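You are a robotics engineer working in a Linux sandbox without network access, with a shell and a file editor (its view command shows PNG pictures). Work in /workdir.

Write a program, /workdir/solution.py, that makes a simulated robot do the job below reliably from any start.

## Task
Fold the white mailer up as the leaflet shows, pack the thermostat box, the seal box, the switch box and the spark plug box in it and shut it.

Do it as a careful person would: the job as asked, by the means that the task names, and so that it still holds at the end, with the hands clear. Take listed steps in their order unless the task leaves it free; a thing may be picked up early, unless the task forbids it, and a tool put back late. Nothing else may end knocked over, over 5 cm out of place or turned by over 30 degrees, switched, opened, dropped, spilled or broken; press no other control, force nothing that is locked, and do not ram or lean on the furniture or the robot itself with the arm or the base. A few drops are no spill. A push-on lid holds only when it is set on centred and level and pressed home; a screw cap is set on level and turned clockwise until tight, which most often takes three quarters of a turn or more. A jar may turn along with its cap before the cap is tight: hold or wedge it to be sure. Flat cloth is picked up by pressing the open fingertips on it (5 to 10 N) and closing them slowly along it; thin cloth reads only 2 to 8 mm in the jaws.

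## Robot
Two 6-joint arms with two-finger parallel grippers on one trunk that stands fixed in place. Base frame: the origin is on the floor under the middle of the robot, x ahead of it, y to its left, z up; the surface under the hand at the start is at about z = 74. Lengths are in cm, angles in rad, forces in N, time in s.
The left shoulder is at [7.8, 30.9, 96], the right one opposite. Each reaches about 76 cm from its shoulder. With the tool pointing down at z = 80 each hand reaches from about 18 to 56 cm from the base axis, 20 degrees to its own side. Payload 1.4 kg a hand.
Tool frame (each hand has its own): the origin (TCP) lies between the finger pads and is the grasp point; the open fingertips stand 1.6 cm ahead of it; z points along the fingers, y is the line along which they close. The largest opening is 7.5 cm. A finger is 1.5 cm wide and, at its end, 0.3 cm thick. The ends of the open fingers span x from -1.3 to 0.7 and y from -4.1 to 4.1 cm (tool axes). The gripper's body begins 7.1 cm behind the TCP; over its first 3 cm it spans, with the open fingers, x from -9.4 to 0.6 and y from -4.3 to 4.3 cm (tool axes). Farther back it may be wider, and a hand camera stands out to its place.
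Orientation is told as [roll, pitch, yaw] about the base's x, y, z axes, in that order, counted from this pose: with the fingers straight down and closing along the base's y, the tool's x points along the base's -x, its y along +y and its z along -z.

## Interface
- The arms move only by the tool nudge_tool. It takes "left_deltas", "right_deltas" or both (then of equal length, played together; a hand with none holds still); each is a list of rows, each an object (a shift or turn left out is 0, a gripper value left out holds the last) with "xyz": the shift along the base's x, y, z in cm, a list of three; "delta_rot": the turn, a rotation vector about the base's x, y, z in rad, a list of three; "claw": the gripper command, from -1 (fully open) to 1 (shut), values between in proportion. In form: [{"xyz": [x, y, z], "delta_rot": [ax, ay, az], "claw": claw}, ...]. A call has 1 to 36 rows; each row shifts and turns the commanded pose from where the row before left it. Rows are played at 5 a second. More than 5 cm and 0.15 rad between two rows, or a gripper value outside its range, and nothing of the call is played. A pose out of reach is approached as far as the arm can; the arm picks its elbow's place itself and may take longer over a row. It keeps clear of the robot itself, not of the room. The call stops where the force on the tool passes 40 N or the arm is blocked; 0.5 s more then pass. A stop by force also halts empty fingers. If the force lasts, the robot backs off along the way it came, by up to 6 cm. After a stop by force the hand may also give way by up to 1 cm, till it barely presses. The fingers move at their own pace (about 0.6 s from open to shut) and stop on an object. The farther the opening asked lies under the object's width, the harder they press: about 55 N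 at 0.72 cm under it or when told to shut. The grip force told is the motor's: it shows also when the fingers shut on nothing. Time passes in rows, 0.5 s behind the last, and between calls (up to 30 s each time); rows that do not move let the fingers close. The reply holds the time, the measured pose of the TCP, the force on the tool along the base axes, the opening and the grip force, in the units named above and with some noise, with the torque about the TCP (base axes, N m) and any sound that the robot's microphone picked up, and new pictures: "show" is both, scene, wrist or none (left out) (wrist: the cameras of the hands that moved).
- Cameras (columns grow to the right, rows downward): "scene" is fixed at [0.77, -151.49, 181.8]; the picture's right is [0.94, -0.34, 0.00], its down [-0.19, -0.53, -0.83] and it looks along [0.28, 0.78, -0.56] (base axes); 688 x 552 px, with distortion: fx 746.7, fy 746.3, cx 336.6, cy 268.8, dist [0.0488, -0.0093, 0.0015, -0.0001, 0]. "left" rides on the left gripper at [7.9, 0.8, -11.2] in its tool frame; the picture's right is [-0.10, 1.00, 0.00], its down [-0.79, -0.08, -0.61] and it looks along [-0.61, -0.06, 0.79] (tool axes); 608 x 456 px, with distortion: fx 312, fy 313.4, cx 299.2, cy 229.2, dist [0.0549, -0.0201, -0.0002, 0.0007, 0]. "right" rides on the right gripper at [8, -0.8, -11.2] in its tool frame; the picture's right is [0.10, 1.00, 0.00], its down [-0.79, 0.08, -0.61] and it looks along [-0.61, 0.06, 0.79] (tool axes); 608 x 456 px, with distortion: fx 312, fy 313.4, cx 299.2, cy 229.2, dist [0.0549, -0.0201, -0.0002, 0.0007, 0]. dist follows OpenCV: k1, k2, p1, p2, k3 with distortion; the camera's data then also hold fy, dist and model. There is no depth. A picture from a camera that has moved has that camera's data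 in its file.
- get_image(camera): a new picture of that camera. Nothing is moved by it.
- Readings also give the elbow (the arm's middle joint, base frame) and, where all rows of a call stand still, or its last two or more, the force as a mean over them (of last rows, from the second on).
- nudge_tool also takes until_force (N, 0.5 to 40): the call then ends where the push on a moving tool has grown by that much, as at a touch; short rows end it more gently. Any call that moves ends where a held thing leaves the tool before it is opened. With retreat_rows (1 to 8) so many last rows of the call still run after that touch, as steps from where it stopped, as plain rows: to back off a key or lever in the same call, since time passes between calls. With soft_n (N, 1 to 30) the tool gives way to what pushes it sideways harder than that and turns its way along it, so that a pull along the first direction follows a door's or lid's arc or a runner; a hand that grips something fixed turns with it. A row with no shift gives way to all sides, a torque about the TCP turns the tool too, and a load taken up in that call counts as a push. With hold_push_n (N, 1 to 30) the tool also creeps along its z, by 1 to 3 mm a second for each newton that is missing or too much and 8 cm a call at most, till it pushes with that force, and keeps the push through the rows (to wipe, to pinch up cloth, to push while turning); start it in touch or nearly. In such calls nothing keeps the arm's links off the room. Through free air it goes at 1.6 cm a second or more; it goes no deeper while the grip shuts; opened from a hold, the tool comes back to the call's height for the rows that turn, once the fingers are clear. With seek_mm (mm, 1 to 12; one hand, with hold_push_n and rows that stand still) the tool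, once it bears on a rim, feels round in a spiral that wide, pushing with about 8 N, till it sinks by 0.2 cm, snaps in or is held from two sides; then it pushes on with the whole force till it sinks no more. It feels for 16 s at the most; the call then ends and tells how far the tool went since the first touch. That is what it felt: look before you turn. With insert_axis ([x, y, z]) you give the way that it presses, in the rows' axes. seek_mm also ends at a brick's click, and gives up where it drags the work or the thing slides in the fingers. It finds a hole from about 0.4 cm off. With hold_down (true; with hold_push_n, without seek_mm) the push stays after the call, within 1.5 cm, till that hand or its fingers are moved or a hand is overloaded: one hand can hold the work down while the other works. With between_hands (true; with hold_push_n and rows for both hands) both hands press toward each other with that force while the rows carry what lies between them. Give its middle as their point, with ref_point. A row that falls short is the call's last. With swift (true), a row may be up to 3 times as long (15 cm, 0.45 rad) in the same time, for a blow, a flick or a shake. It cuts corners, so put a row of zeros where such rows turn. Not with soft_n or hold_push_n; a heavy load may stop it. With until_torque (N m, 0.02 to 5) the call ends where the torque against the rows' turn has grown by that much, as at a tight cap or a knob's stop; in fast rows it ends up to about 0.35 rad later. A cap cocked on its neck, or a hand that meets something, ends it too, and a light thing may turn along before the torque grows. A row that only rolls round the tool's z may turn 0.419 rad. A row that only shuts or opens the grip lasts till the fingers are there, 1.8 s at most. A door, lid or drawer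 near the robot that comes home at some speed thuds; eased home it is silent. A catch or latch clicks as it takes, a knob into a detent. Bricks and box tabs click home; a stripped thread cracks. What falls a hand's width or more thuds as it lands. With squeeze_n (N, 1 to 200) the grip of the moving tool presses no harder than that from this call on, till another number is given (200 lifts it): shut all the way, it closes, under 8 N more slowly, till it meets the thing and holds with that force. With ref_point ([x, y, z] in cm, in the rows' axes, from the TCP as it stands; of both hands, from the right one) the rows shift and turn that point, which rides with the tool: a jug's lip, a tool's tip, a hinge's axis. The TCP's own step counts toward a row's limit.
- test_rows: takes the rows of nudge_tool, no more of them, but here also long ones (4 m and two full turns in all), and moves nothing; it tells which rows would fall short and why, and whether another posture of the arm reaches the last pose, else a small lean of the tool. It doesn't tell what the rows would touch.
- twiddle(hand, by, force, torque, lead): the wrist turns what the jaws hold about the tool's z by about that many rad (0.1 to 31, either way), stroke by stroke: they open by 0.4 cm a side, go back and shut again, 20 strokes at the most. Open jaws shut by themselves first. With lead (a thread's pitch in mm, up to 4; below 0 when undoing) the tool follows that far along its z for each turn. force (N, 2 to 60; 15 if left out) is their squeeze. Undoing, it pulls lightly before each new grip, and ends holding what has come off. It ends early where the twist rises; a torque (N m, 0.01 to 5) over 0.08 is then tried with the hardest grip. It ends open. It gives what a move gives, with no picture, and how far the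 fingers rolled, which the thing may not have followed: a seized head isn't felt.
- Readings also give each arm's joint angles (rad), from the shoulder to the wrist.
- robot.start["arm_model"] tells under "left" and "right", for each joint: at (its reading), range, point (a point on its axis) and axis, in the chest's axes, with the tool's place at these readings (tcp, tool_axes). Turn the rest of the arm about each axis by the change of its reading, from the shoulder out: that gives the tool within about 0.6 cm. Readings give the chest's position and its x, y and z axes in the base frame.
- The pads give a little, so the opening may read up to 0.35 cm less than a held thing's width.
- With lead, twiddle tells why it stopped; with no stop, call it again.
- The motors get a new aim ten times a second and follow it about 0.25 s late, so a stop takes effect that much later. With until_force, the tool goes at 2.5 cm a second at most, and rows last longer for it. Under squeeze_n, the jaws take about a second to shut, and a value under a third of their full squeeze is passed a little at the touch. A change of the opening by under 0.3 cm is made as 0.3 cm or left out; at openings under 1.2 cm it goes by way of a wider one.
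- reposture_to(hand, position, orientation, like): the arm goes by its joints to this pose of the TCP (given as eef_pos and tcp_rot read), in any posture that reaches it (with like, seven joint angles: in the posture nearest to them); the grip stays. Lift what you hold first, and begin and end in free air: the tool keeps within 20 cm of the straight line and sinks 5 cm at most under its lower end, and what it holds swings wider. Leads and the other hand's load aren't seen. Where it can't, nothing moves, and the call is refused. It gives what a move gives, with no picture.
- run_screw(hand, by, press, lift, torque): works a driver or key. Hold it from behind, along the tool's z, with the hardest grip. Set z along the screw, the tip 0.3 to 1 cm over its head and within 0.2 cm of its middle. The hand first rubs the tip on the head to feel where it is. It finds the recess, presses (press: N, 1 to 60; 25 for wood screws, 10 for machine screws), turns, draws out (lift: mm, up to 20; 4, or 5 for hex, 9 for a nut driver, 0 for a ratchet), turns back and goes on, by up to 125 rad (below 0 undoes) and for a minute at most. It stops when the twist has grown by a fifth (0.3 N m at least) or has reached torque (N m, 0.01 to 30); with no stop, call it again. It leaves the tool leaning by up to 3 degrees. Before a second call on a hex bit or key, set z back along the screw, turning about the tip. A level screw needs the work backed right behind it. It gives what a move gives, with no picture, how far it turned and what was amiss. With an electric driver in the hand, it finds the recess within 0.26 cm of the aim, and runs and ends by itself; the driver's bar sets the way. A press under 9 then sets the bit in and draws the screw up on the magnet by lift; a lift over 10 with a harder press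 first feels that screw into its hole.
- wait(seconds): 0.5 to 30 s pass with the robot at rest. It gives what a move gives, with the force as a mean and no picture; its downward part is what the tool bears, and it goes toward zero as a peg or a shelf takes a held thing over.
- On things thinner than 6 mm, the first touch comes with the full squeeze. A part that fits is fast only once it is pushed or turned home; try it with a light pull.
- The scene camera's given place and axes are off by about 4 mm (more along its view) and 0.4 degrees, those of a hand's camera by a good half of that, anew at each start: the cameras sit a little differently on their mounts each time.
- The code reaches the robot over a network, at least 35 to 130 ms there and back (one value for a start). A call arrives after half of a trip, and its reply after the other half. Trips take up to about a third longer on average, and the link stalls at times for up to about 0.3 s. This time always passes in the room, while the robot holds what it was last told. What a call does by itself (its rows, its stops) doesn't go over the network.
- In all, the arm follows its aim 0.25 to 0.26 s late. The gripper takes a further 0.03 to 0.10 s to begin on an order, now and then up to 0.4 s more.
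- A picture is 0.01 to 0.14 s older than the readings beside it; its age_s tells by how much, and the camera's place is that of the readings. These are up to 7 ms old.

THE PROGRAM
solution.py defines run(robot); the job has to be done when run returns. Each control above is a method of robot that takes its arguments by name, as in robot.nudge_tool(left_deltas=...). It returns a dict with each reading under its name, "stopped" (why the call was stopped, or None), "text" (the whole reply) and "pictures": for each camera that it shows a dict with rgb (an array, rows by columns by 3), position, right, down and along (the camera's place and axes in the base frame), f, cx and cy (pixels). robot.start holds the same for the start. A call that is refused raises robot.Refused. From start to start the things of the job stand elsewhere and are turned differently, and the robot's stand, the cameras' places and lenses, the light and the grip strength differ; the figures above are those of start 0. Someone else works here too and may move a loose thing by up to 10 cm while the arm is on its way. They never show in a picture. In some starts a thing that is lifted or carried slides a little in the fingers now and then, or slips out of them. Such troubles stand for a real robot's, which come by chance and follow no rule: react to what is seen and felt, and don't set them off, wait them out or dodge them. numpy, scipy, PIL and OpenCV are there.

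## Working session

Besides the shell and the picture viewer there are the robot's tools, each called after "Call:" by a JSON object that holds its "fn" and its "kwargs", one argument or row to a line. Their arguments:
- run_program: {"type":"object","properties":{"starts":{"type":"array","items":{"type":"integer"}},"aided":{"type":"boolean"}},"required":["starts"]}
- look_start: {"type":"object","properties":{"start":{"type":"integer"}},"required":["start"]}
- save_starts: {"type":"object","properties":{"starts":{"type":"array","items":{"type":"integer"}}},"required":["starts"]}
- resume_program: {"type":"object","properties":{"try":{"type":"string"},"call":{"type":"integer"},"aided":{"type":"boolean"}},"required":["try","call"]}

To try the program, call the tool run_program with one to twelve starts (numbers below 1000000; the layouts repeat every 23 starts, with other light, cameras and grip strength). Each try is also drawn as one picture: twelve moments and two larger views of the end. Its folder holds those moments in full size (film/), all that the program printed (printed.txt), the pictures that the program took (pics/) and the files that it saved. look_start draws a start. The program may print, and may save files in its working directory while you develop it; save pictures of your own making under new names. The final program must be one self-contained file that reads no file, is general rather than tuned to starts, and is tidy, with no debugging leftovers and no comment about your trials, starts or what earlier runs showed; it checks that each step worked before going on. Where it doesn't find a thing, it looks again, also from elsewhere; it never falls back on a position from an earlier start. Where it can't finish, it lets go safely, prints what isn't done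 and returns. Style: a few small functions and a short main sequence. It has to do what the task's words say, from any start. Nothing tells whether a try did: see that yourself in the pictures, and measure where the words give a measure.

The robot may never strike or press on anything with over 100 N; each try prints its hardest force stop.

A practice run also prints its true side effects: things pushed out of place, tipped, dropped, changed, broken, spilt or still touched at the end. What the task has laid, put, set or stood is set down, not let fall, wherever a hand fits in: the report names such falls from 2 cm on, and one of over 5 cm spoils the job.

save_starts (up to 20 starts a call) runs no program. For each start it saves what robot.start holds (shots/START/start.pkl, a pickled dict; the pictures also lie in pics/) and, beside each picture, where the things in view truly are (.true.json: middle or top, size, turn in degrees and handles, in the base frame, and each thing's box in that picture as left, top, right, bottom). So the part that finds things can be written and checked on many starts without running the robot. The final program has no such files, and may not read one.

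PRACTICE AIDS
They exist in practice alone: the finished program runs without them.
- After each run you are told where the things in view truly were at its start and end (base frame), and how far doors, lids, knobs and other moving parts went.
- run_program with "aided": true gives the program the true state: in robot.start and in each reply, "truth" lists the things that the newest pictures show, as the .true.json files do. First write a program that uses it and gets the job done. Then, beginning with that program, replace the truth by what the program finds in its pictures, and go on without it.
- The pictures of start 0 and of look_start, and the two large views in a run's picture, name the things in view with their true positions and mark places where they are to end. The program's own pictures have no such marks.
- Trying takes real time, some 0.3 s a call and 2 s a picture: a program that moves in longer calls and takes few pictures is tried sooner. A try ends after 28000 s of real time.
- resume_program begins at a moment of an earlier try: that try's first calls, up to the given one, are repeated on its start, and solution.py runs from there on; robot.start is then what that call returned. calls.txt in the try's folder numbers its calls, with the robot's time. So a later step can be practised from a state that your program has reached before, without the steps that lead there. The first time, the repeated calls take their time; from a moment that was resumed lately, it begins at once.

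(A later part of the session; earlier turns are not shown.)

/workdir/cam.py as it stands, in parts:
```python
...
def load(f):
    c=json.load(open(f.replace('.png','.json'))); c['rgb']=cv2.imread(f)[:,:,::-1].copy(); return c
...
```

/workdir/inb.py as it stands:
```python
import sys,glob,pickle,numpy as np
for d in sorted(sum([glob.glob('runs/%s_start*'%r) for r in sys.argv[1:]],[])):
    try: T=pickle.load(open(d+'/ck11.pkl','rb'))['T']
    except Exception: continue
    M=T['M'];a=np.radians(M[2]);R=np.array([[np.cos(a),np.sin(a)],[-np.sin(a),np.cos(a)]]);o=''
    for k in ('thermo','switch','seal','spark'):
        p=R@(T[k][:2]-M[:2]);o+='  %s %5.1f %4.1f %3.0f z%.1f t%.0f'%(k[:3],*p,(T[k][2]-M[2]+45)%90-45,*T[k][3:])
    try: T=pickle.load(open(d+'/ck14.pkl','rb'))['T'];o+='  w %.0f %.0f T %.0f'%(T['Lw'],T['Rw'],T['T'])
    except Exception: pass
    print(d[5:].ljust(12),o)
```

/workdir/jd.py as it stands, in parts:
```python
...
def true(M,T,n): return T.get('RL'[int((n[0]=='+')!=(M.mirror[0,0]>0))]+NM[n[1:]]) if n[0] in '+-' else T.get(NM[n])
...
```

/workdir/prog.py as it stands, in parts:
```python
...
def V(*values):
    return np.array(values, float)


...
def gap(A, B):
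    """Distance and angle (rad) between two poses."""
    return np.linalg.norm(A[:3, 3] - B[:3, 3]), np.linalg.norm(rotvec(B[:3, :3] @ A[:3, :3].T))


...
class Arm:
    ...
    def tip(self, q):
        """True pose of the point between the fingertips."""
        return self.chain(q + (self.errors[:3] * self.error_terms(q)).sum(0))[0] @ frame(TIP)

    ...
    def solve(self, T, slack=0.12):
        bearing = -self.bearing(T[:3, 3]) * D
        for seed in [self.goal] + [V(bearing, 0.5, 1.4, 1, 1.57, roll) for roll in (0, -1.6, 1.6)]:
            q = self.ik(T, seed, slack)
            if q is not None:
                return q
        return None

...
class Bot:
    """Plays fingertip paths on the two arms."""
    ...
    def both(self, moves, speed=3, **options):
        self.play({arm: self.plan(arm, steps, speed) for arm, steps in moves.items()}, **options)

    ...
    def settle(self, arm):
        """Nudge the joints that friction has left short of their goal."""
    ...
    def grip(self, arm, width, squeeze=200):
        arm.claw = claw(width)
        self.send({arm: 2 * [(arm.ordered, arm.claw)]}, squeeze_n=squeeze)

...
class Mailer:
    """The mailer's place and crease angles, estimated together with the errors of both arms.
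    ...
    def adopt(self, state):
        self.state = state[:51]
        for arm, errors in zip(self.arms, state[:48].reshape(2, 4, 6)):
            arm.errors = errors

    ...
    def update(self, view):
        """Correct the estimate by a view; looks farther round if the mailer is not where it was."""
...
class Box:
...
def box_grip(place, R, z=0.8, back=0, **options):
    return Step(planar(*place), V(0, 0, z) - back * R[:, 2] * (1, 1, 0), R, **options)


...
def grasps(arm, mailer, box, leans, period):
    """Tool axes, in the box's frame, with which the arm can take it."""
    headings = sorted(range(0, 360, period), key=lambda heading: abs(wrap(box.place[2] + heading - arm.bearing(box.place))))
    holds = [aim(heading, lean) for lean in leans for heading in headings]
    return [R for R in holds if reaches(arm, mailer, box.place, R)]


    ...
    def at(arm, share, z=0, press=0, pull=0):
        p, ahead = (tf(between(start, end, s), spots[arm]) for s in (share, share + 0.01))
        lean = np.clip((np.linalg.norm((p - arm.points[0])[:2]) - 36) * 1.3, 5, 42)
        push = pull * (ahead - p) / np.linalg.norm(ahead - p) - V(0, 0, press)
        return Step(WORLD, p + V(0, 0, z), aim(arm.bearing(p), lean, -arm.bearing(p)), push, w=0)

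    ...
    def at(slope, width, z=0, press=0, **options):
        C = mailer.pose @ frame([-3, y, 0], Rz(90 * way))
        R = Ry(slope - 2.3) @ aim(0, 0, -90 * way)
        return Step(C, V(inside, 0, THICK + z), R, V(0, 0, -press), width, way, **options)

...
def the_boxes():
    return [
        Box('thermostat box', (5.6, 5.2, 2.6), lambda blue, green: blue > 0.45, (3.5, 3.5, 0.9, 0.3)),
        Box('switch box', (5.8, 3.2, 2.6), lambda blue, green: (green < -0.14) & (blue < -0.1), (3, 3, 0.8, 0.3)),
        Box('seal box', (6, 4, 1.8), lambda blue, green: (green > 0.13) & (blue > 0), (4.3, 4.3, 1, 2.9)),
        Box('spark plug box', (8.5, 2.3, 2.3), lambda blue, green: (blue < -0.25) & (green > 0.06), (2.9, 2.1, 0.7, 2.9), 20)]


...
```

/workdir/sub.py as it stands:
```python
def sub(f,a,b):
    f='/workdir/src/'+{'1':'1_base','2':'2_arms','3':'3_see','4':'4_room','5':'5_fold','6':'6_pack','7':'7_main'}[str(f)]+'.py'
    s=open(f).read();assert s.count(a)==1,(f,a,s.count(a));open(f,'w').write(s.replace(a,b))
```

```bash
cd /workdir && grep -o "seal([^)]*)" runs/067_start24/log.txt | head -5; cat > rb3.py <<'EOF'
import pickle, numpy as np
from prog import *
np.set_printoptions(precision=2, suppress=True, linewidth=200)
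ck=pickle.load(open('runs/067_start24/ck09.pkl','rb'))
class R: start=ck['start']
bot=Bot(R)
for a,d in zip(bot.arms,ck['arms']): a.__dict__.update(d)
M=Mailer(bot.arms); M.__dict__.update(ck['mailer']); M.adopt(M.state)
box=the_boxes()[2];arm=bot.left
for x in (60,63,66,69,72):
  for y in (22,5,40):
    o=[]
    for yaw in (-10,12,33,55,80):
      box.place=V(x,y,yaw)
      o.append(''.join(str(len(grasps(arm,M,box,[l],90))) for l in (25,40,50,58)))
    print(x,y,o)
EOF
python3 rb3.py
```

```text
seal(66.0 22.7 33 z0.9 t0)
seal(66.6 22.9 32 z0.9 t0)
seal(63.6 24.4 33 z0.9 t0)
seal(64.1 24.6 34 z0.9 t0)
seal(63.6 24.6 34 z4.1 t1)
60 22 ['1111', '1222', '1111', '1111', '1111']
60 5 ['0000', '0111', '0111', '0000', '0000']
60 40 ['1222', '1111', '2222', '2222', '1222']
63 22 ['1111', '1111', '0111', '1111', '1111']
63 5 ['0000', '0011', '0111', '0000', '0000']
63 40 ['1111', '1111', '1122', '0222', '1111']
66 22 ['0111', '0111', '0111', '0111', '0111']
66 5 ['0000', '0000', '0011', '0000', '0000']
66 40 ['0111', '0111', '0111', '0222', '0111']
69 22 ['0111', '0111', '0011', '0111', '0111']
69 5 ['0000', '0000', '0001', '0000', '0000']
69 40 ['0111', '0111', '0111', '0022', '0111']
72 22 ['0011', '0011', '0000', '0011', '0011']
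72 5 ['0000', '0000', '0000', '0000', '0000']
72 40 ['0011', '0011', '0011', '0002', '0011']
```

```bash
cd /workdir; sed -n 457,478p runs/067_start24/log.txt | cut -c1-260; grep -n "Mailer\|M(" runs/067_start24/log.txt | head -3 | cut -c1-400; grep -n "seal" runs/067_start24/log.txt | head -8 | cut -c1-300
```

```text
467   box seal b pack:1408>fetch:1396>find:875 ok err(-0.23 -2.02 -3) cpu 0.2
468 t773 pack:1408>fetch:1400>park:977>pick:908>travel:336 L(-25.0 22.2 9.5)e(-0.3 0.1 0.5)F(2 -7 0)o7.49 |  
469   box seal b pack:1408>fetch:1400>park:977>pick:909 ok err(0.55 -1.69 -1) cpu 0.0
470 t776 pack:1408>fetch:1400>park:977>pick:911 L(-21.2 26.3 1.8)e(0.1 1.1 1.0)F(-0 2 2)o7.49 |  
471 t782 pack:1408>fetch:1400>park:977>pick:912>grip:453 L(-21.5 26.6 2.0)e(0.1 1.4 1.1)F(0 0 1)o0.00 | seal(66.6 22.9 32 z0.9 t0) 
STUCK pack:1408>fetch:1400>park:977>pick:914 the seal box is not in the fingers
472 t782 back_off:1553>let_go:1537 L(-21.5 26.7 2.0)e(0.1 1.4 1.1)F(-1 4 3)o0.00 |  
473 t785 back_off:1553>let_go:1547 L(-30.4 19.8 14.8)e(-0.3 0.3 -0.3)F(1 -0 -2)o0.00 | seal(63.6 24.4 33 z0.9 t0) 
474 t786 back_off:1553>let_go:1537 R(23.0 -1.7 23.1)e(-0.0 -0.0 0.2)F(1 -2 -1)o0.00 |  
475 t789 look:828>scan:867>travel:336 L(-22.7 -10.6 26.2)e(-0.2 -0.2 0.2)F(-1 2 2)o0.00 R(24.6 -8.1 26.4)e(0.0 0.5 0.4)F(-0 3 2)o0.00 |  
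476   see l look:829 0.91 ok err(-0.11 -1.31 -1.2) sd 0.17 cpu 0.1 
477   see r look:829 0.93 ok err(-0.03 -1.28 -1.3) sd 0.14 cpu 0.1 
478 t792 pack:1408>fetch:1396>find:874>scan:867>travel:336 L(-34.9 -14.1 23.1)e(-0.0 -0.2 0.1)F(1 1 1)o0.00 R(37.2 -11.0 23.1)e(0.2 0.1 0.1)F(-1 0 2)o0.00 |  
481 t795 pack:1408>fetch:1396>find:874>scan:867>travel:336 L(-21.1 -3.5 23.1)e(0.1 -0.0 0.1)F(-1 -5 -2)o0.00 R(22.7 -1.8 23.1)e(-0.0 -0.1 0.1)F(1 -4 -2)o0.00 |  
483   box seal b pack:1408>fetch:1396>find:875 ok err(0.28 -2.05 -3) cpu 0.2
484 t800 pack:1408>fetch:1400>park:977>pick:908>travel:336 L(-26.6 20.3 9.5)e(-0.1 0.3 0.5)F(1 -6 -1)o7.46 |  
485   box seal b pack:1408>fetch:1400>park:977>pick:909 ok err(0.59 -1.81 -1) cpu 0.0
486 t803 pack:1408>fetch:1400>park:977>pick:911 L(-22.8 22.9 1.1)e(0.2 0.1 0.3)F(-0 -6 1)o7.46 |  
487 t805 pack:1408>fetch:1400>park:977>pick:912>grip:453 L(-23.1 23.3 1.3)e(0.1 0.5 0.5)F(-0 -1 1)o5.84 | seal(64.1 24.6 34 z0.9 t0) 
488 t806 pack:1408>fetch:1400>park:977>pick:916>rise:821 L(-23.1 23.0 4.6)e(0.2 0.2 -0.4)F(-0 -1 -2)o5.84 | seal(63.6 24.6 34 z4.1 t1) 
489 t813 pack:1408>fetch:1400>park:980>set_down:926>travel:336 L(-46.1 -5.7 4.8)e(0.1 -0.2 -0.2)F(0 3 -0)o5.84 | seal(35.6 48.2 -150 z4.2 t2) 
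490 t815 pack:1408>fetch:1400>park:980>set_down:927 L(-46.3 -5.2 1.5)e(-0.1 0.2 0.7)F(3 0 7)o5.84 | seal(35.8 48.6 -150 z1.0 t2) 
2:1 t3 survey:856>look:828>scan:867>travel:336 L(-11.1 21.9 25.2)e(-0.1 -0.1 0.2)F(3 -2 1)o0.00 R(-11.1 -22.0 25.1)e(-0.1 0.0 0.1)F(2 -1 -2)o0.00 | M(49.1 -5.1 -63 z0.1 t0) thermo(38.8 33.1 -150 z1.3 t0) seal(66.0 22.7 33 z0.9 t0) switch(49.0 -29.2 60 z1.3 t0) spark(37.1 -30.9 148 z1.1 t0) 
78:80 t130 position:1033>drag:1020 L(-22.5 -2.9 0.3)e(-0.7 -0.3 -0.0)F(4 5 10)o0.00 R(1.4 -2.9 0.1)e(-1.0 1.1 -0.2)F(3 -6 12)o0.00 | M(43.2 2.4 -20 z0.1 t0) 
79:81 t132 position:1033>drag:1020 L(-23.3 -4.3 0.2)e(-0.3 -0.1 -0.1)F(3 7 9)o0.00 R(0.9 -2.7 0.0)e(-0.5 0.6 -0.3)F(4 -5 10)o0.00 | M(42.5 2.9 -16 z0.1 t0) 
2:1 t3 survey:856>look:828>scan:867>travel:336 L(-11.1 21.9 25.2)e(-0.1 -0.1 0.2)F(3 -2 1)o0.00 R(-11.1 -22.0 25.1)e(-0.1 0.0 0.1)F(2 -1 -2)o0.00 | M(49.1 -5.1 -63 z0.1 t0) thermo(38.8 33.1 -150 z1.3 t0) seal(66.0 22.7 33 z0.9 t0) switch(49.0 -29.2 60 z1.3 t0) spark(37.1 -30.9 148 z1.1 t0) 
40:39   box seal b position:1027>make_room:993>find:875 ok err(-0.07 -1.97 -3) cpu 0.3
47:48   box seal b position:1027>make_room:993>find:878 ok err(-0.01 -1.78 -3) cpu 0.6
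62:63   box seal b position:1027>make_room:993>find:875 ok err(-0.08 -1.83 -3) cpu 0.2
69:72   box seal b position:1027>make_room:993>find:878 ok err(0.15 -1.80 -1) cpu 0.6
100:103   box seal b position:1032>make_room:993>find:875 ok err(0.04 -1.88 -3) cpu 0.3
107:112   box seal b position:1032>make_room:993>find:878 ok err(0.33 -1.90 -3) cpu 0.6
122:127   box seal b position:1032>make_room:993>find:875 ok err(0.17 -2.02 -3) cpu 0.3
```

```bash
cd /workdir && cat > rb3.py <<'EOF'
import pickle, numpy as np
from prog import *
np.set_printoptions(precision=2, suppress=True, linewidth=200)
ck=pickle.load(open('runs/067_start24/ck09.pkl','rb'))
class R: start=ck['start']
bot=Bot(R)
for a,d in zip(bot.arms,ck['arms']): a.__dict__.update(d)
M=Mailer(bot.arms); M.__dict__.update(ck['mailer']); M.adopt(M.state)
box=the_boxes()[2];arm=bot.left
print(arm.low,arm.high)
for x in (65,66,67,68):
  for y in (20.5,):
    for yaw in (28,33):
      box.place=V(x,y,yaw);o=[]
      for l in (25,40,45,48):
        g=grasps(arm,M,box,[l],90)
        o.append('%.2f'%arm.solve(box_grip(box.place,g[0]).T,0.02)[2] if g else '-')
      print(x,y,yaw,o)
EOF
python3 rb3.py; grep -h "pick:91[0-9] [LR](" runs/06[457]_*/log.txt | grep -o "e([^)]*)" | awk -F'[( )]' '{d=sqrt($2*$2+$3*$3+$4*$4); printf "%.1f/%.1f\n", d, $4}' | sort | uniq -c | tr '\n' ' '
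python3 - <<'EOF'
import glob,json
import numpy as np
seen={}
for f in glob.glob('/workdir/shots/*/pics/000_scene.true.json'):
    s=int(f.split('/')[3]); t=json.load(open(f)); t=t['things'] if isinstance(t,dict) else t
    for x in t:
        if x['name'].endswith('box') and 'centre' in x: seen[(s%23,x['name'][:6])]=x['centre'][:2]+[x.get('yaw')]
far=sorted(seen.items(),key=lambda kv:-np.hypot(kv[1][0]-7.8,abs(kv[1][1])-30.9))
print(len(seen));print([(k,np.round(v).tolist()) for k,v in far[:10]])
EOF
```

```text
[-2.58 -1.54  0.03 -1.54  0.03 -2.06] [3.02 2.06 3.05 1.54 3.11 2.06]
65 20.5 28 ['-', '0.68', '0.84', '0.91']
65 20.5 33 ['-', '0.82', '0.97', '1.04']
66 20.5 28 ['-', '-', '0.69', '0.79']
66 20.5 33 ['-', '0.67', '0.86', '0.94']
67 20.5 28 ['-', '-', '-', '0.62']
67 20.5 33 ['-', '-', '0.71', '0.82']
68 20.5 28 ['-', '-', '-', '-']
68 20.5 33 ['-', '-', '-', '0.67']
      2 0.0/-0.0       4 0.1/-0.0       7 0.1/-0.1       4 0.1/0.0       6 0.1/0.1       3 0.2/-0.0      13 0.2/-0.1       1 0.2/-0.2       3 0.2/0.0       2 0.2/0.1       4 0.2/0.2       1 0.3/-0.1       6 0.3/-0.2       2 0.3/-0.3       3 0.3/0.0       5 0.3/0.2       1 0.3/0.3       7 0.4/-0.1       4 0.4/-0.2       3 0.4/-0.3       3 0.4/0.2       3 0.4/0.3       1 0.4/0.4       2 0.5/-0.2       4 0.5/-0.3       1 0.5/-0.4       1 0.5/0.2       1 0.5/0.3       1 0.5/0.4       1 0.6/-0.3       2 0.6/-0.4       1 0.6/0.2       1 0.6/0.3       1 0.6/0.6       2 0.7/-0.3       1 0.7/-0.4       1 0.7/0.3       1 0.7/0.5       2 0.7/0.6       1 0.8/-0.3       1 0.8/-0.5       1 0.8/0.4       1 0.8/0.5       1 0.8/0.6       1 1.5/1.0 92
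[((1, 'seal b'), [66.0, 23.0, 33.0]), ((14, 'thermo'), [65.0, 26.0, -122.0]), ((0, 'thermo'), [61.0, 18.0, 8.0]), ((5, 'seal b'), [63.0, 32.0, -177.0]), ((3, 'seal b'), [62.0, 26.0, -100.0]), ((18, 'seal b'), [62.0, 33.0, 31.0]), ((2, 'spark '), [60.0, -44.0, 170.0]), ((21, 'seal b'), [60.0, 34.0, -171.0]), ((20, 'spark '), [60.0, -34.0, -162.0]), ((12, 'seal b'), [56.0, 49.0, -167.0])]
```

```bash
cd /workdir && cat > e8.py <<'EOF'
from sub import sub
sub(4,"grasps(arm, mailer, box, (25, 40, 10, -5),","grasps(arm, mailer, box, (25, 46, 10, -5),")
sub(4,"""box_grip(box.place, R), speed=7, free=True)
    bot.grip(arm, 0, squeeze=10)""","""box_grip(box.place, R), speed=7, free=True)
    if gap(arm.tip(arm.q), arm.tip(arm.goal))[0] > 0.7:
        bot.settle(arm)
    bot.grip(arm, 0, squeeze=10)""")
sub(4,"""        bot.both({arm: [at(arm, 0, 1), at(arm, 0), at(arm, 0, 0, 12)] for arm in spots}, speed=7, rest=0)
""","""        bot.both({arm: [at(arm, 0, 1.5)] for arm in spots}, speed=7, rest=0)
        bot.both({arm: [at(arm, 0), at(arm, 0, 0, 6), at(arm, 0, 0, 12)] for arm in spots}, rest=0)
""")
EOF
python3 e8.py && ./build && grep -h "STUCK" runs/06[457]_*/log.txt | sed 's/:[0-9]*//g' | cut -c1-120 | sed 's/row [0-9]*//' | sort | uniq -c | sort -rn
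```

```text
      4 STUCK shut>brace>plan a pose is out of reach
      4 STUCK pack>fetch the thermostat box cannot be taken
      4 STUCK fold_tuck>take_tuck>approach>check_place the mailer is not where it was
      3 STUCK fold_side>take_front the front wall is not in the fingers
      2 STUCK position>make_room>park>pick the switch box is not in the fingers
      2 STUCK pack>fetch>park there is no room for the seal box
      2 STUCK fold_tuck>brace>plan a pose is out of reach
      2 STUCK fold_side>stand_back>brace>plan a pose is out of reach
      2 STUCK fold_side>seat>grip>stopped_stopped in row 1 (left hand) the force on the tool passed its limit at 40 N (the r
      2 STUCK back_off>let_go>stopped_stopped in row 3 (right hand) the force on the tool passed its limit at 40 N (the read
      2 STUCK  a pose is out of reach
      1 STUCK shut>follow the lid does not come down
      1 STUCK position>make_room>park>set_down>travel>stopped_stopped in row 9 (left hand) the held thing left the tool; the
      1 STUCK position>make_room>park>pick the seal box is not in the fingers
      1 STUCK position>drag>stopped_stopped in row 7 (left hand) the force on the tool passed its limit at 40 N (the reading
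      1 STUCK pack>travel>stopped_stopped in row 2 (right hand) the held thing left the tool; the commanded pose is now the 
      1 STUCK pack>fetch>pick the spark plug box is not in the fingers
      1 STUCK pack>fetch>pick the seal box is not in the fingers
      1 STUCK pack>fetch>park>pick the switch box is not in the fingers
      1 STUCK pack>fetch>park>pick the seal box is not in the fingers
      1 STUCK fold_side>seat>grip>stopped_stopped in row 2 (right hand) the force on the tool passed its limit at 40 N (the 
      1 STUCK back_off>let_go>release>grip>stopped_stopped in row 2 (right hand) the force on the tool passed its limit at 4
      1 STUCK back_off>let_go>release>grip>stopped_stopped in row 1 (left hand) the force on the tool passed its limit at 40
      1 STUCK  the thermostat box cannot be taken
      1 STUCK  the front wall is not in the fingers
      1 STUCK  stopped in  (right hand) the force on the tool passed its limit at 40 N (the readings are from after the sto
```

```bash
cd /workdir && cp -r src bak/src_068 && STOP='' ./build dev && cat S
```

```text
#!/bin/bash
# ./S run : summary of each start
for d in runs/$1_start*; do echo "== $d $(grep -o '^[0-9]* t[0-9]*' $d/log.txt | tail -1) peels $(grep -c 'peel:[0-9]*>wait' $d/log.txt) drags $(grep -c 'drag:[0-9]*>approach:[0-9]*>travel' $d/log.txt)"; grep -E '^(##|STUCK|NOT OK|  JUDGE|CRASH|END|STOPPED)|see . .* NO err|>>' $d/log.txt | grep -v "heard: click'\]$" | awk '/^##/{h=$0;next}{if(h)print h;h="";print}' | sed -E 's/ [LR]\([^|]*\|//; s/ cpu [0-9.]+//' | cut -c1-${W:-200} | head -${N:-14}; done
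```

Call:
{"fn": "run_program", "kwargs": {
  "starts": [47,44,42,37,46,28],
  "aided": true
}}

```text
start 47: the program ran to its end; ended at 921 s after 562 calls; force stops 0; side effects: none; picture: runs/068_start47/film.png
truly, at the start (base frame, cm): white mailer middle [49.1, -5.1, 74.1], turned -63.0 degrees; thermostat box middle [38.8, 33.1, 75.3], turned -150.0 degrees; white mailer inside top [49.5, -4.9, 74.3], turned -63.0 degrees; seal box middle [66.0, 22.7, 74.9], turned 33.0 degrees; switch box middle [49.0, -29.2, 75.3], turned 60.0 degrees; spark plug box middle [37.1, -30.9, 75.1], turned 148.0 degrees; white mailer left inner wall middle [40.9, 11.1, 74.1], turned to -0.0 degrees (shut 90.0, open 0.0); white mailer left wall top middle [42.3, 8.3, 74.1], turned to -0.0 degrees (shut 90.0, open 0.0); white mailer right front ear middle [47.0, -18.2, 74.1], turned to -0.0 degrees (shut 90.0, open 0.0); white mailer left front ear middle [37.2, 0.9, 74.1], turned to -0.0 degrees (shut 90.0, open 0.0); white mailer front wall middle [42.0, -8.7, 74.1], turned to 0.0 degrees (shut 90.0, open 0.0); white mailer left outer wall middle [43.8, 5.4, 74.1], turned to -0.0 degrees (shut 90.0, open 0.0); white mailer right outer wall middle [54.5, -15.5, 74.1], turned to -0.0 degrees (shut 90.0, open 0.0); white mailer left back ear middle [51.3, 8.1, 74.1], turned to 0.0 degrees (shut 90.0, open 0.0); white mailer right wall top middle [55.9, -18.4, 74.1], turned to -0.0 degrees (shut 90.0, open 0.0); white mailer right inner wall middle [57.3, -21.2, 74.1], turned to -0.0 degrees (shut 90.0, open 0.0)
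truly, at the end (base frame, cm): white mailer left wall top middle [40.2, 11.0, 80.0], turned to 83.0 degrees (shut 90.0, open 0.0); white mailer right wall top middle [40.6, -6.0, 80.0], turned to 82.0 degrees (shut 90.0, open 0.0); white mailer left outer wall middle [40.2, 11.4, 77.1], turned to 89.6 degrees (shut 90.0, open 0.0); white mailer left inner wall middle [40.2, 10.6, 77.2], turned to 96.2 degrees (shut 90.0, open 0.0); white mailer left lid wing middle [40.3, 10.0, 77.6], turned to 95.8 degrees (shut 90.0, open 0.0); white mailer right outer wall middle [40.7, -6.3, 77.1], turned to 89.6 degrees (shut 90.0, open 0.0); white mailer right lid wing middle [40.7, -5.1, 77.6], turned to 91.8 degrees (shut 90.0, open 0.0); white mailer right inner wall middle [40.6, -5.6, 77.2], turned to 97.2 degrees (shut 90.0, open 0.0); white mailer lid middle [40.5, 2.5, 79.7], turned to 91.3 degrees (shut 90.0, open 0.0); white mailer front wall middle [35.2, 2.4, 77.0], turned to 89.3 degrees (shut 90.0, open 0.0); white mailer tuck flap middle [35.5, 2.4, 77.0], turned to 88.2 degrees (shut 90.0, open 0.0); white mailer back wall middle [45.5, 2.6, 77.1], turned to 91.2 degrees (shut 90.0, open 0.0); nail brush middle [60.9, -35.0, 75.7], turned -85.0 degrees
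truly, parts that move: white mailer left inner wall turns from 90 (shut) to 0 (open) degrees: -0 at the start, -0 to 110.2 on the way, 96.2 at the end; white mailer left wall top turns from 90 (shut) to 0 (open) degrees: -0 at the start, -0 to 99.1 on the way, 83 at the end; white mailer right front ear turns from 90 (shut) to 0 (open) degrees: -0 at the start, -11 to 154.8 on the way, 89.4 at the end; white mailer left front ear turns from 90 (shut) to 0 (open) degrees: -0 at the start, -11 to 153.8 on the way, 89.4 at the end; white mailer front wall turns from 90 (shut) to 0 (open) degrees: 0 at the start, 0 to 140.1 on the way, 89.3 at the end; white mailer left outer wall turns from 90 (shut) to 0 (open) degrees: -0 at the start, -0 to 90.3 on the way, 89.6 at the end; white mailer right outer wall turns from 90 (shut) to 0 (open) degrees: -0 at the start, -0 to 90.4 on the way, 89.6 at the end; white mailer left back ear turns from 90 (shut) to 0 (open) degrees: 0 at the start, -58.3 to 154.8 on the way, 89.5 at the end

start 44: the program ran to its end; ended at 940 s after 565 calls; force stops 0; side effects: none; picture: runs/068_start44/film.png
truly, at the start (base frame, cm): white mailer middle [47.0, -11.5, 74.1], turned -29.0 degrees; thermostat box middle [54.9, 25.3, 75.3], turned 149.0 degrees; white mailer inside top [47.2, -11.2, 74.3], turned -29.0 degrees; seal box middle [60.2, 34.2, 74.9], turned -171.0 degrees; switch box middle [36.5, -43.7, 75.3], turned -131.0 degrees; spark plug box middle [50.4, -34.9, 75.1], turned -115.0 degrees; white mailer front wall middle [43.2, -18.6, 74.1], turned to 0.0 degrees (shut 90.0, open 0.0); white mailer left front ear middle [33.8, -13.3, 74.1], turned to -0.0 degrees (shut 90.0, open 0.0);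 white mailer right front ear middle [52.6, -23.7, 74.1], turned to -0.0 degrees (shut 90.0, open 0.0); white mailer left outer wall middle [36.8, -5.9, 74.1], turned to -0.0 degrees (shut 90.0, open 0.0); white mailer right outer wall middle [57.3, -17.2, 74.1], turned to -0.0 degrees (shut 90.0, open 0.0); white mailer left wall top middle [33.9, -4.3, 74.1], turned to -0.0 degrees (shut 90.0, open 0.0); nail brush middle [60.9, -40.0, 75.7], turned -85.0 degrees; white mailer right wall top middle [60.2, -18.8, 74.1], turned to -0.0 degrees (shut 90.0, open 0.0); white mailer left inner wall middle [31.2, -2.8, 74.1], turned to -0.0 degrees (shut 90.0, open 0.0); white mailer right inner wall middle [62.9, -20.3, 74.1], turned to -0.0 degrees (shut 90.0, open 0.0)
truly, at the end (base frame, cm): white mailer left wall top middle [42.6, 10.8, 80.0], turned to 82.0 degrees (shut 90.0, open 0.0); white mailer right wall top middle [42.8, -6.3, 80.0], turned to 81.1 degrees (shut 90.0, open 0.0); white mailer left outer wall middle [42.6, 11.1, 77.1], turned to 89.6 degrees (shut 90.0, open 0.0); white mailer left inner wall middle [42.6, 10.4, 77.2], turned to 97.2 degrees (shut 90.0, open 0.0); white mailer left lid wing middle [42.8, 9.7, 77.6], turned to 98.3 degrees (shut 90.0, open 0.0); white mailer right outer wall middle [42.8, -6.6, 77.1], turned to 89.6 degrees (shut 90.0, open 0.0); white mailer right inner wall middle [42.8, -5.9, 77.2], turned to 98.1 degrees (shut 90.0, open 0.0); white mailer right lid wing middle [42.9, -5.2, 77.6], turned to 97.1 degrees (shut 90.0, open 0.0); white mailer lid middle [42.8, 2.3, 79.7], turned to 91.5 degrees (shut 90.0, open 0.0); white mailer front wall middle [37.6, 2.2, 77.0], turned to 89.2 degrees (shut 90.0, open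 0.0); white mailer tuck flap middle [37.9, 2.2, 76.9], turned to 88.1 degrees (shut 90.0, open 0.0); white mailer back wall middle [47.8, 2.3, 77.1], turned to 91.2 degrees (shut 90.0, open 0.0); nail brush middle [60.9, -40.0, 75.7], turned -85.0 degrees
truly, parts that move: white mailer front wall turns from 90 (shut) to 0 (open) degrees: 0 at the start, 0 to 140.9 on the way, 89.2 at the end; white mailer left front ear turns from 90 (shut) to 0 (open) degrees: -0 at the start, -12.8 to 154.8 on the way, 89.4 at the end; white mailer right front ear turns from 90 (shut) to 0 (open) degrees: -0 at the start, -12.8 to 157.1 on the way, 89.4 at the end; white mailer left outer wall turns from 90 (shut) to 0 (open) degrees: -0 at the start, -0 to 90.4 on the way, 89.6 at the end; white mailer right outer wall turns from 90 (shut) to 0 (open) degrees: -0 at the start, -0 to 90.4 on the way, 89.6 at the end; white mailer left wall top turns from 90 (shut) to 0 (open) degrees: -0 at the start, -0 to 98.2 on the way, 82 at the end; white mailer right wall top turns from 90 (shut) to 0 (open) degrees: -0 at the start, -0 to 98 on the way, 81.1 at the end; white mailer left inner wall turns from 90 (shut) to 0 (open) degrees: -0 at the start, -0 to 110.2 on the way, 97.2 at the end

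start 42: the program ran to its end; ended at 1067 s after 667 calls; force stops 0; side effects: none; picture: runs/068_start42/film.png
truly, at the start (base frame, cm): white mailer middle [47.1, 2.7, 74.1], turned 175.0 degrees; thermostat box middle [52.4, 33.7, 75.3], turned -110.0 degrees; white mailer inside top [47.1, 2.3, 74.3], turned 175.0 degrees; seal box middle [47.1, 46.2, 74.9], turned 31.0 degrees; switch box middle [39.1, -32.7, 75.3], turned -151.0 degrees; spark plug box middle [49.4, -43.4, 75.1], turned -168.0 degrees; white mailer right lid wing middle [36.0, -12.4, 74.1], turned to 0.0 degrees (shut 90.0, open 0.0); white mailer right front ear middle [37.1, 11.5, 74.1], turned to -0.0 degrees (shut 90.0, open 0.0); white mailer tuck flap middle [45.1, -20.7, 74.1], turned to -0.0 degrees (shut 90.0, open 0.0); white mailer lid middle [45.8, -13.2, 74.1], turned to -0.0 degrees (shut 90.0, open 0.0); white mailer right back ear middle [35.7, -4.3, 74.1], turned to 0.0 degrees (shut 90.0, open 0.0); white mailer right outer wall middle [35.4, 3.7, 74.1], turned to -0.0 degrees (shut 90.0, open 0.0); white mailer right wall top middle [32.2, 4.0, 74.1], turned to -0.0 degrees (shut 90.0, open 0.0); white mailer front wall middle [47.8, 10.7, 74.1], turned to 0.0 degrees (shut 90.0, open 0.0); white mailer right inner wall middle [29.1, 4.2, 74.1], turned to -0.0 degrees (shut 90.0, open 0.0); white mailer back wall middle [46.4, -5.4, 74.1], turned to -0.0 degrees (shut 90.0, open 0.0)
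truly, at the end (base frame, cm): white mailer right wall top middle [37.4, -8.2, 80.0], turned to 82.2 degrees (shut 90.0, open 0.0); white mailer left wall top middle [39.5, 8.7, 80.0], turned to 83.8 degrees (shut 90.0, open 0.0); white mailer left front ear middle [36.5, 9.0, 76.9], turned to 89.4 degrees (shut 90.0, open 0.0); white mailer right outer wall middle [37.4, -8.5, 77.1], turned to 89.6 degrees (shut 90.0, open 0.0); white mailer right inner wall middle [37.5, -7.8, 77.2], turned to 97.0 degrees (shut 90.0, open 0.0); white mailer left outer wall middle [39.5, 9.0, 77.1], turned to 89.5 degrees (shut 90.0, open 0.0); white mailer right lid wing middle [37.7, -7.2, 77.6], turned to 95.3 degrees (shut 90.0, open 0.0); white mailer left inner wall middle [39.4, 8.3, 77.2], turned to 95.4 degrees (shut 90.0, open 0.0); white mailer left lid wing middle [39.4, 7.7, 77.6], turned to 95.2 degrees (shut 90.0, open 0.0); white mailer lid middle [38.5, 0.2, 79.7], turned to 91.5 degrees (shut 90.0, open 0.0); white mailer front wall middle [33.3, 0.9, 77.0], turned to 89.3 degrees (shut 90.0, open 0.0); white mailer tuck flap middle [33.6, 0.8, 76.9], turned to 88.0 degrees (shut 90.0, open 0.0); white mailer back wall middle [43.5, -0.4, 77.1], turned to 91.2 degrees (shut 90.0, open 0.0); nail brush middle [60.9, -40.0, 75.7], turned -85.0 degrees
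truly, parts that move: white mailer right lid wing turns from 90 (shut) to 0 (open) degrees: 0 at the start, 0 to 166.4 on the way, 95.3 at the end; white mailer right front ear turns from 90 (shut) to 0 (open) degrees: -0 at the start, -15.8 to 158.5 on the way, 89.4 at the end; white mailer tuck flap turns from 90 (shut) to 0 (open) degrees: -0 at the start, -0 to 108.9 on the way, 88 at the end; white mailer lid turns from 90 (shut) to 0 (open) degrees: -0 at the start, -18.2 to 91.5 on the way, 91.5 at the end; white mailer right back ear turns from 90 (shut) to 0 (open) degrees: 0 at the start, -68.3 to 147.1 on the way, 89.5 at the end; white mailer right outer wall turns from 90 (shut) to 0 (open) degrees: -0 at the start, -0 to 90.4 on the way, 89.6 at the end; white mailer right wall top turns from 90 (shut) to 0 (open) degrees: -0 at the start, -0 to 99.3 on the way, 82.2 at the end; white mailer front wall turns from 90 (shut) to 0 (open) degrees: 0 at the start, 0 to 142.2 on the way, 89.3 at the end

start 37: the program ran to its end; ended at 1083 s after 653 calls; force stops 0; side effects: none; picture: runs/068_start37/film.png
truly, at the start (base frame, cm): white mailer middle [49.8, 8.1, 74.1], turned 179.0 degrees; thermostat box middle [64.9, 26.3, 75.3], turned -122.0 degrees; white mailer inside top [49.8, 7.7, 74.3], turned 179.0 degrees; seal box middle [46.7, 40.5, 74.9], turned 47.0 degrees; switch box middle [53.3, -39.1, 75.3], turned -143.0 degrees; spark plug box middle [57.4, -27.2, 75.1], turned -175.0 degrees; white mailer right front ear middle [39.2, 16.3, 74.1], turned to -0.0 degrees (shut 90.0, open 0.0); white mailer right wall top middle [34.8, 8.5, 74.1], turned to -0.0 degrees (shut 90.0, open 0.0); white mailer right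 inner wall middle [31.6, 8.6, 74.1], turned to -0.0 degrees (shut 90.0, open 0.0); white mailer right outer wall middle [38.0, 8.4, 74.1], turned to -0.0 degrees (shut 90.0, open 0.0); white mailer front wall middle [50.0, 16.1, 74.1], turned to 0.0 degrees (shut 90.0, open 0.0); white mailer right back ear middle [38.8, 0.5, 74.1], turned to 0.0 degrees (shut 90.0, open 0.0); white mailer back wall middle [49.6, 0.0, 74.1], turned to -0.0 degrees (shut 90.0, open 0.0); white mailer left front ear middle [60.7, 15.8, 74.1], turned to -0.0 degrees (shut 90.0, open 0.0); white mailer right lid wing middle [39.6, -7.6, 74.1], turned to 0.0 degrees (shut 90.0, open 0.0); white mailer left outer wall middle [61.5, 7.8, 74.1], turned to -0.0 degrees (shut 90.0, open 0.0)
truly, at the end (base frame, cm): white mailer left wall top middle [38.3, 8.6, 80.0], turned to 83.7 degrees (shut 90.0, open 0.0); white mailer right wall top middle [38.3, -8.4, 80.0], turned to 80.2 degrees (shut 90.0, open 0.0); white mailer left outer wall middle [38.3, 9.0, 77.1], turned to 89.5 degrees (shut 90.0, open 0.0); white mailer left inner wall middle [38.3, 8.3, 77.2], turned to 95.5 degrees (shut 90.0, open 0.0); white mailer left lid wing middle [38.4, 7.6, 77.6], turned to 96.4 degrees (shut 90.0, open 0.0); white mailer right outer wall middle [38.3, -8.7, 77.1], turned to 89.6 degrees (shut 90.0, open 0.0); white mailer right inner wall middle [38.3, -8.0, 77.2], turned to 99.0 degrees (shut 90.0, open 0.0); white mailer right lid wing middle [38.4, -7.4, 77.6], turned to 95.9 degrees (shut 90.0, open 0.0); white mailer lid middle [38.3, 0.1, 79.7], turned to 91.1 degrees (shut 90.0, open 0.0); white mailer front wall middle [33.1, 0.1, 77.0], turned to 89.1 degrees (shut 90.0, open 0.0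); white mailer tuck flap middle [33.4, 0.1, 77.0], turned to 88.5 degrees (shut 90.0, open 0.0); white mailer back wall middle [43.4, 0.1, 77.1], turned to 91.3 degrees (shut 90.0, open 0.0)
truly, parts that move: white mailer right front ear turns from 90 (shut) to 0 (open) degrees: -0 at the start, -23.7 to 154.7 on the way, 89.4 at the end; white mailer right wall top turns from 90 (shut) to 0 (open) degrees: -0 at the start, -0 to 98.7 on the way, 80.2 at the end; white mailer right inner wall turns from 90 (shut) to 0 (open) degrees: -0 at the start, -0 to 110.6 on the way, 99 at the end; white mailer right outer wall turns from 90 (shut) to 0 (open) degrees: -0 at the start, -0.3 to 90.4 on the way, 89.6 at the end; white mailer front wall turns from 90 (shut) to 0 (open) degrees: 0 at the start, 0 to 145 on the way, 89.1 at the end; white mailer right back ear turns from 90 (shut) to 0 (open) degrees: 0 at the start, -57.2 to 151.2 on the way, 89.5 at the end; white mailer back wall turns from 90 (shut) to 0 (open) degrees: -0 at the start, -0 to 154.5 on the way, 91.3 at the end; white mailer left front ear turns from 90 (shut) to 0 (open) degrees: -0 at the start, -23.7 to 158.1 on the way, 89.4 at the end

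start 46: the program ran to its end; ended at 941 s after 572 calls; force stops 0; side effects: none; picture: runs/068_start46/film.png
truly, at the start (base frame, cm): white mailer middle [48.7, -4.3, 74.1], turned 39.0 degrees; thermostat box middle [61.3, 17.5, 75.3], turned 8.0 degrees; white mailer inside top [48.4, -4.0, 74.3], turned 39.0 degrees; seal box middle [56.7, 28.8, 74.9], turned -98.0 degrees; switch box middle [51.9, -43.5, 75.3], turned -19.0 degrees; spark plug box middle [41.0, -53.7, 75.1], turned -59.0 degrees; white mailer left inner wall middle [34.6, -15.8, 74.1], turned to -0.0 degrees (shut 90.0, open 0.0); white mailer left wall top middle [37.1, -13.8, 74.1], turned to -0.0 degrees (shut 90.0, open 0.0); white mailer left outer wall middle [39.6, -11.8, 74.1], turned to -0.0 degrees (shut 90.0, open 0.0); white mailer left front ear middle [45.4, -17.2, 74.1], turned to -0.0 degrees (shut 90.0, open 0.0); white mailer left back ear middle [35.4, -5.0, 74.1], turned to 0.0 degrees (shut 90.0, open 0.0); white mailer left lid wing middle [31.0, 1.8, 74.1], turned to 0.0 degrees (shut 90.0, open 0.0); white mailer front wall middle [53.7, -10.5, 74.1], turned to 0.0 degrees (shut 90.0, open 0.0); white mailer back wall middle [43.6, 1.9, 74.1], turned to -0.0 degrees (shut 90.0, open 0.0); white mailer lid middle [38.6, 8.0, 74.1], turned to -0.0 degrees (shut 90.0, open 0.0); white mailer tuck flap middle [33.8, 13.8, 74.1], turned to -0.0 degrees (shut 90.0, open 0.0)
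truly, at the end (base frame, cm): white mailer left wall top middle [41.1, 9.4, 80.0], turned to 80.8 degrees (shut 90.0, open 0.0); white mailer right wall top middle [41.5, -7.6, 80.0], turned to 82.0 degrees (shut 90.0, open 0.0); white mailer left outer wall middle [41.1, 9.8, 77.1], turned to 89.6 degrees (shut 90.0, open 0.0); white mailer left inner wall middle [41.1, 9.1, 77.2], turned to 98.4 degrees (shut 90.0, open 0.0); white mailer left lid wing middle [41.2, 8.4, 77.6], turned to 95.7 degrees (shut 90.0, open 0.0); white mailer right outer wall middle [41.5, -7.9, 77.1], turned to 89.6 degrees (shut 90.0, open 0.0); white mailer right inner wall middle [41.5, -7.2, 77.2], turned to 97.2 degrees (shut 90.0, open 0.0); white mailer right lid wing middle [41.6, -6.5, 77.6], turned to 96.8 degrees (shut 90.0, open 0.0); white mailer lid middle [41.3, 0.9, 79.7], turned to 91.5 degrees (shut 90.0, open 0.0); white mailer front wall middle [36.1, 0.8, 77.0], turned to 89.3 degrees (shut 90.0, open 0.0); white mailer tuck flap middle [36.4, 0.8, 76.9], turned to 88.0 degrees (shut 90.0, open 0.0); white mailer back wall middle [46.4, 1.0, 77.1], turned to 91.2 degrees (shut 90.0, open 0.0)
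truly, parts that move: white mailer left inner wall turns from 90 (shut) to 0 (open) degrees: -0 at the start, -0 to 110.1 on the way, 98.4 at the end; white mailer left wall top turns from 90 (shut) to 0 (open) degrees: -0 at the start, -0 to 98.3 on the way, 80.8 at the end; white mailer left outer wall turns from 90 (shut) to 0 (open) degrees: -0 at the start, -0 to 90.4 on the way, 89.6 at the end; white mailer left front ear turns from 90 (shut) to 0 (open) degrees: -0 at the start, -24.5 to 151.4 on the way, 89.4 at the end; white mailer left back ear turns from 90 (shut) to 0 (open) degrees: 0 at the start, -46.2 to 149.5 on the way, 89.5 at the end; white mailer left lid wing turns from 90 (shut) to 0 (open) degrees: 0 at the start, -1.1 to 165.4 on the way, 95.7 at the end; white mailer front wall turns from 90 (shut) to 0 (open) degrees: 0 at the start, 0 to 145.3 on the way, 89.3 at the end; white mailer back wall turns from 90 (shut) to 0 (open) degrees: -0 at the start, -0 to 151.4 on the way, 91.2 at the end

start 28: the program ran to its end; ended at 1013 s after 645 calls; force stops 0; side effects: none; picture: runs/068_start28/film.png
truly, at the start (base frame, cm): white mailer middle [48.0, 2.9, 74.1], turned 108.0 degrees; thermostat box middle [45.6, 27.1, 75.3], turned -176.0 degrees; white mailer inside top [47.6, 2.8, 74.3], turned 108.0 degrees; seal box middle [62.6, 31.8, 74.9], turned -177.0 degrees; switch box middle [45.1, -21.2, 75.3], turned -170.0 degrees; spark plug box middle [42.5, -37.5, 75.1], turned 20.0 degrees; white mailer left lid wing middle [35.7, -11.3, 74.1], turned to 0.0 degrees (shut 90.0, open 0.0); white mailer tuck flap middle [25.6, -4.2, 74.1], turned to -0.0 degrees (shut 90.0, open 0.0); white mailer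 lid middle [32.8, -1.9, 74.1], turned to -0.0 degrees (shut 90.0, open 0.0); white mailer left back ear middle [43.7, -9.7, 74.1], turned to 0.0 degrees (shut 90.0, open 0.0); white mailer back wall middle [40.3, 0.5, 74.1], turned to -0.0 degrees (shut 90.0, open 0.0); white mailer right lid wing middle [29.8, 7.4, 74.1], turned to 0.0 degrees (shut 90.0, open 0.0); white mailer left outer wall middle [51.5, -8.3, 74.1], turned to -0.0 degrees (shut 90.0, open 0.0); white mailer left wall top middle [52.5, -11.4, 74.1], turned to -0.0 degrees (shut 90.0, open 0.0); white mailer left inner wall middle [53.4, -14.4, 74.1], turned to -0.0 degrees (shut 90.0, open 0.0); white mailer right back ear middle [37.2, 10.8, 74.1], turned to 0.0 degrees (shut 90.0, open 0.0)
truly, at the end (base frame, cm): white mailer right wall top middle [40.8, -7.6, 80.0], turned to 80.9 degrees (shut 90.0, open 0.0); white mailer left wall top middle [41.9, 9.4, 80.0], turned to 81.2 degrees (shut 90.0, open 0.0); white mailer right outer wall middle [40.8, -7.9, 77.1], turned to 89.6 degrees (shut 90.0, open 0.0); white mailer left outer wall middle [41.9, 9.8, 77.1], turned to 89.6 degrees (shut 90.0, open 0.0); white mailer left inner wall middle [41.8, 9.0, 77.2], turned to 98.0 degrees (shut 90.0, open 0.0); white mailer right inner wall middle [40.9, -7.2, 77.2], turned to 98.3 degrees (shut 90.0, open 0.0); white mailer left lid wing middle [41.9, 8.3, 77.6], turned to 98.9 degrees (shut 90.0, open 0.0); white mailer right lid wing middle [41.0, -6.5, 77.6], turned to 97.5 degrees (shut 90.0, open 0.0); white mailer lid middle [41.4, 0.9, 79.7], turned to 91.5 degrees (shut 90.0, open 0.0); white mailer front wall middle [36.2, 1.2, 77.0], turned to 89.2 degrees (shut 90.0, open 0.0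); white mailer tuck flap middle [36.5, 1.2, 76.9], turned to 88.1 degrees (shut 90.0, open 0.0); white mailer back wall middle [46.4, 0.6, 77.1], turned to 91.2 degrees (shut 90.0, open 0.0); nail brush middle [60.9, -35.0, 75.7], turned -85.0 degrees
truly, parts that move: white mailer left lid wing turns from 90 (shut) to 0 (open) degrees: 0 at the start, -0.1 to 170.5 on the way, 98.9 at the end; white mailer tuck flap turns from 90 (shut) to 0 (open) degrees: -0 at the start, -0 to 116.3 on the way, 88.1 at the end; white mailer lid turns from 90 (shut) to 0 (open) degrees: -0 at the start, -13.4 to 91.5 on the way, 91.5 at the end; white mailer left back ear turns from 90 (shut) to 0 (open) degrees: 0 at the start, -55.7 to 142.9 on the way, 89.5 at the end; white mailer back wall turns from 90 (shut) to 0 (open) degrees: -0 at the start, -0 to 154.1 on the way, 91.2 at the end; white mailer right lid wing turns from 90 (shut) to 0 (open) degrees: 0 at the start, 0 to 169 on the way, 97.5 at the end; white mailer left outer wall turns from 90 (shut) to 0 (open) degrees: -0 at the start, -0 to 90.4 on the way, 89.6 at the end; white mailer left wall top turns from 90 (shut) to 0 (open) degrees: -0 at the start, -0 to 97.9 on the way, 81.2 at the end
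```

```bash
cd /workdir; N=10 W=140 ./S 068; python3 inb.py 068; cat runs/068_*/printed.txt | head
```

```text
== runs/068_start28 643 t1012 peels 2 drags 0
## 10 pack the spark plug box (call 456)
476 t746 pack:1420>fetch:1413>pick:925>rise:826  >>['stopped in row 3 (right hand): the held thing left the tool; the commanded pose is now 
STUCK pack:1420>fetch:1413>pick:925>rise:826>stopped_row:437 stopped in row 3 (right hand): the held thing left the tool; the commanded pose
STUCK pack:1420>fetch:1413>pick:923 the spark plug box is not in the fingers
## 14 shut the lid (call 602)
628 t983 shut:1532>follow:1519 spark(42.7 -1.5 88 z4.0 t0) Lid=64 >>['stopped in row 3 (left hand): the held thing left the tool; the comman
631 t988 shut:1532>follow:1519 M(42.4 0.4 -91 z0.1 t0) thermo(43.9 3.6 180 z1.6 t0) seal(43.6 4.8 179 z3.8 t0) switch(43.4 -2.6 -179 z1.6 t0
END
== runs/068_start37 651 t1083 peels 3 drags 0
## 6 fold the second side (call 264)
  JUDGE +front ear 87 -> -10 true 70.8
  JUDGE +front ear 87 -> -10 true 152.4
## 14 shut the lid (call 524)
549 t910 shut:1532>follow:1519 T=122 >>['stopped in row 2 (left hand): the held thing left the tool; the commanded pose is now the measured 
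551 t914 shut:1532>follow:1519 M(38.4 0.6 -91 z0.1 t0) thermo(39.8 3.7 -91 z1.6 t0) seal(39.6 4.8 3 z3.8 t0) switch(39.5 -2.1 179 z1.6 t0) s
STUCK shut:1532>follow:1522 the lid does not come down
610 t1005 shut:1532>follow:1519 M(38.5 0.1 -90 z0.1 t0) switch(39.9 -2.7 180 z1.6 t0) T=142 >>['stopped in row 4 (left hand): the held thing
  JUDGE lid 91 -> 70 true 69.8
NOT OK shut the lid
== runs/068_start42 665 t1067 peels 3 drags 0
## 14 shut the lid (call 542)
STUCK shut:1532>follow:1522 the lid does not come down
  JUDGE lid 91 -> 70 true 51.7
NOT OK shut the lid
651 t1039 shut:1532>follow:1519 switch(40.8 -3.4 177 z1.6 t0) spark(40.7 -2.1 -94 z4.0 t0) Lid=75 >>['stopped in row 2 (left hand): the held
END
== runs/068_start44 563 t940 peels 3 drags 0
## 7 pack the thermostat box (call 334)
STUCK pack:1420>fetch:1413>pick:923 the thermostat box is not in the fingers
## 13 fold the tuck flap (call 506)
508   see l fold_tuck:1479>take_tuck:1449>approach:854>check_place:844 0.34/0.43 NO err(-0.30 -0.81 -2.0) sd 0.19 
## 14 shut the lid (call 523)
549 t912 shut:1532>follow:1519 thermo(43.8 5.0 -180 z1.6 t0) Lid=66 >>['stopped in row 4 (left hand): the held thing left the tool; the comm
END
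== runs/068_start46 570 t940 peels 3 drags 0
## 8 pack the switch box (call 350)
STUCK pack:1420>fetch:1413>pick:923 the switch box is not in the fingers
## 14 shut the lid (call 530)
558 t915 shut:1532>follow:1519 Lid=75 >>['stopped in row 4 (left hand): the held thing left the tool; the commanded pose is now the measured
END
== runs/068_start47 560 t920 peels 4 drags 0
## 14 shut the lid (call 519)
545 t892 shut:1532>follow:1519 Lid=64 T=123 >>['stopped in row 4 (left hand): the held thing left the tool; the commanded pose is now the me
548 t896 shut:1532>follow:1519 M(41.2 1.7 -88 z0.1 t0) thermo(42.4 4.9 -178 z1.6 t0) seal(42.0 5.8 2 z3.8 t0) switch(42.3 -1.3 3 z1.6 t0) sp
END
068_start28    the  -3.1  1.3   1 z1.6 t0  swi   3.0  1.0   1 z1.6 t0  sea  -4.3  1.0  -1 z3.8 t0  spa   2.0  0.6  -1 z4.0 t0  w 99 98 T 49
068_start37    the  -3.1  1.1   1 z1.6 t0  swi   2.6  0.9   0 z1.6 t0  sea  -4.2  1.7  -1 z3.8 t0  spa   2.0  1.4  -2 z4.0 t0  w 98 96 T 50
068_start42    the  -3.1  2.2   1 z1.6 t0  swi   3.1  1.3   0 z1.6 t0  sea  -4.4  1.3  -1 z3.8 t0  spa   1.9  1.1  -2 z4.0 t0  w 95 95 T 50
068_start44    the  -3.2  1.2   0 z1.6 t0  swi   3.0  1.0   1 z1.6 t0  sea  -4.1  1.1  -1 z3.8 t0  spa   2.4  1.2  -1 z4.0 t0  w 98 97 T 49
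068_start46    the  -3.4  1.1   0 z1.6 t0  swi   3.1  0.9   0 z1.6 t0  sea  -4.4  1.1  -2 z3.8 t0  spa   1.9  0.9  -2 z4.0 t0  w 96 98 T 50
068_start47    the  -3.2  1.2  -1 z1.6 t0  swi   2.9  0.8   1 z1.6 t0  sea  -4.2  0.8   0 z3.8 t0  spa   2.8  0.5  -1 z4.0 t0  w 96 96 T 49
```

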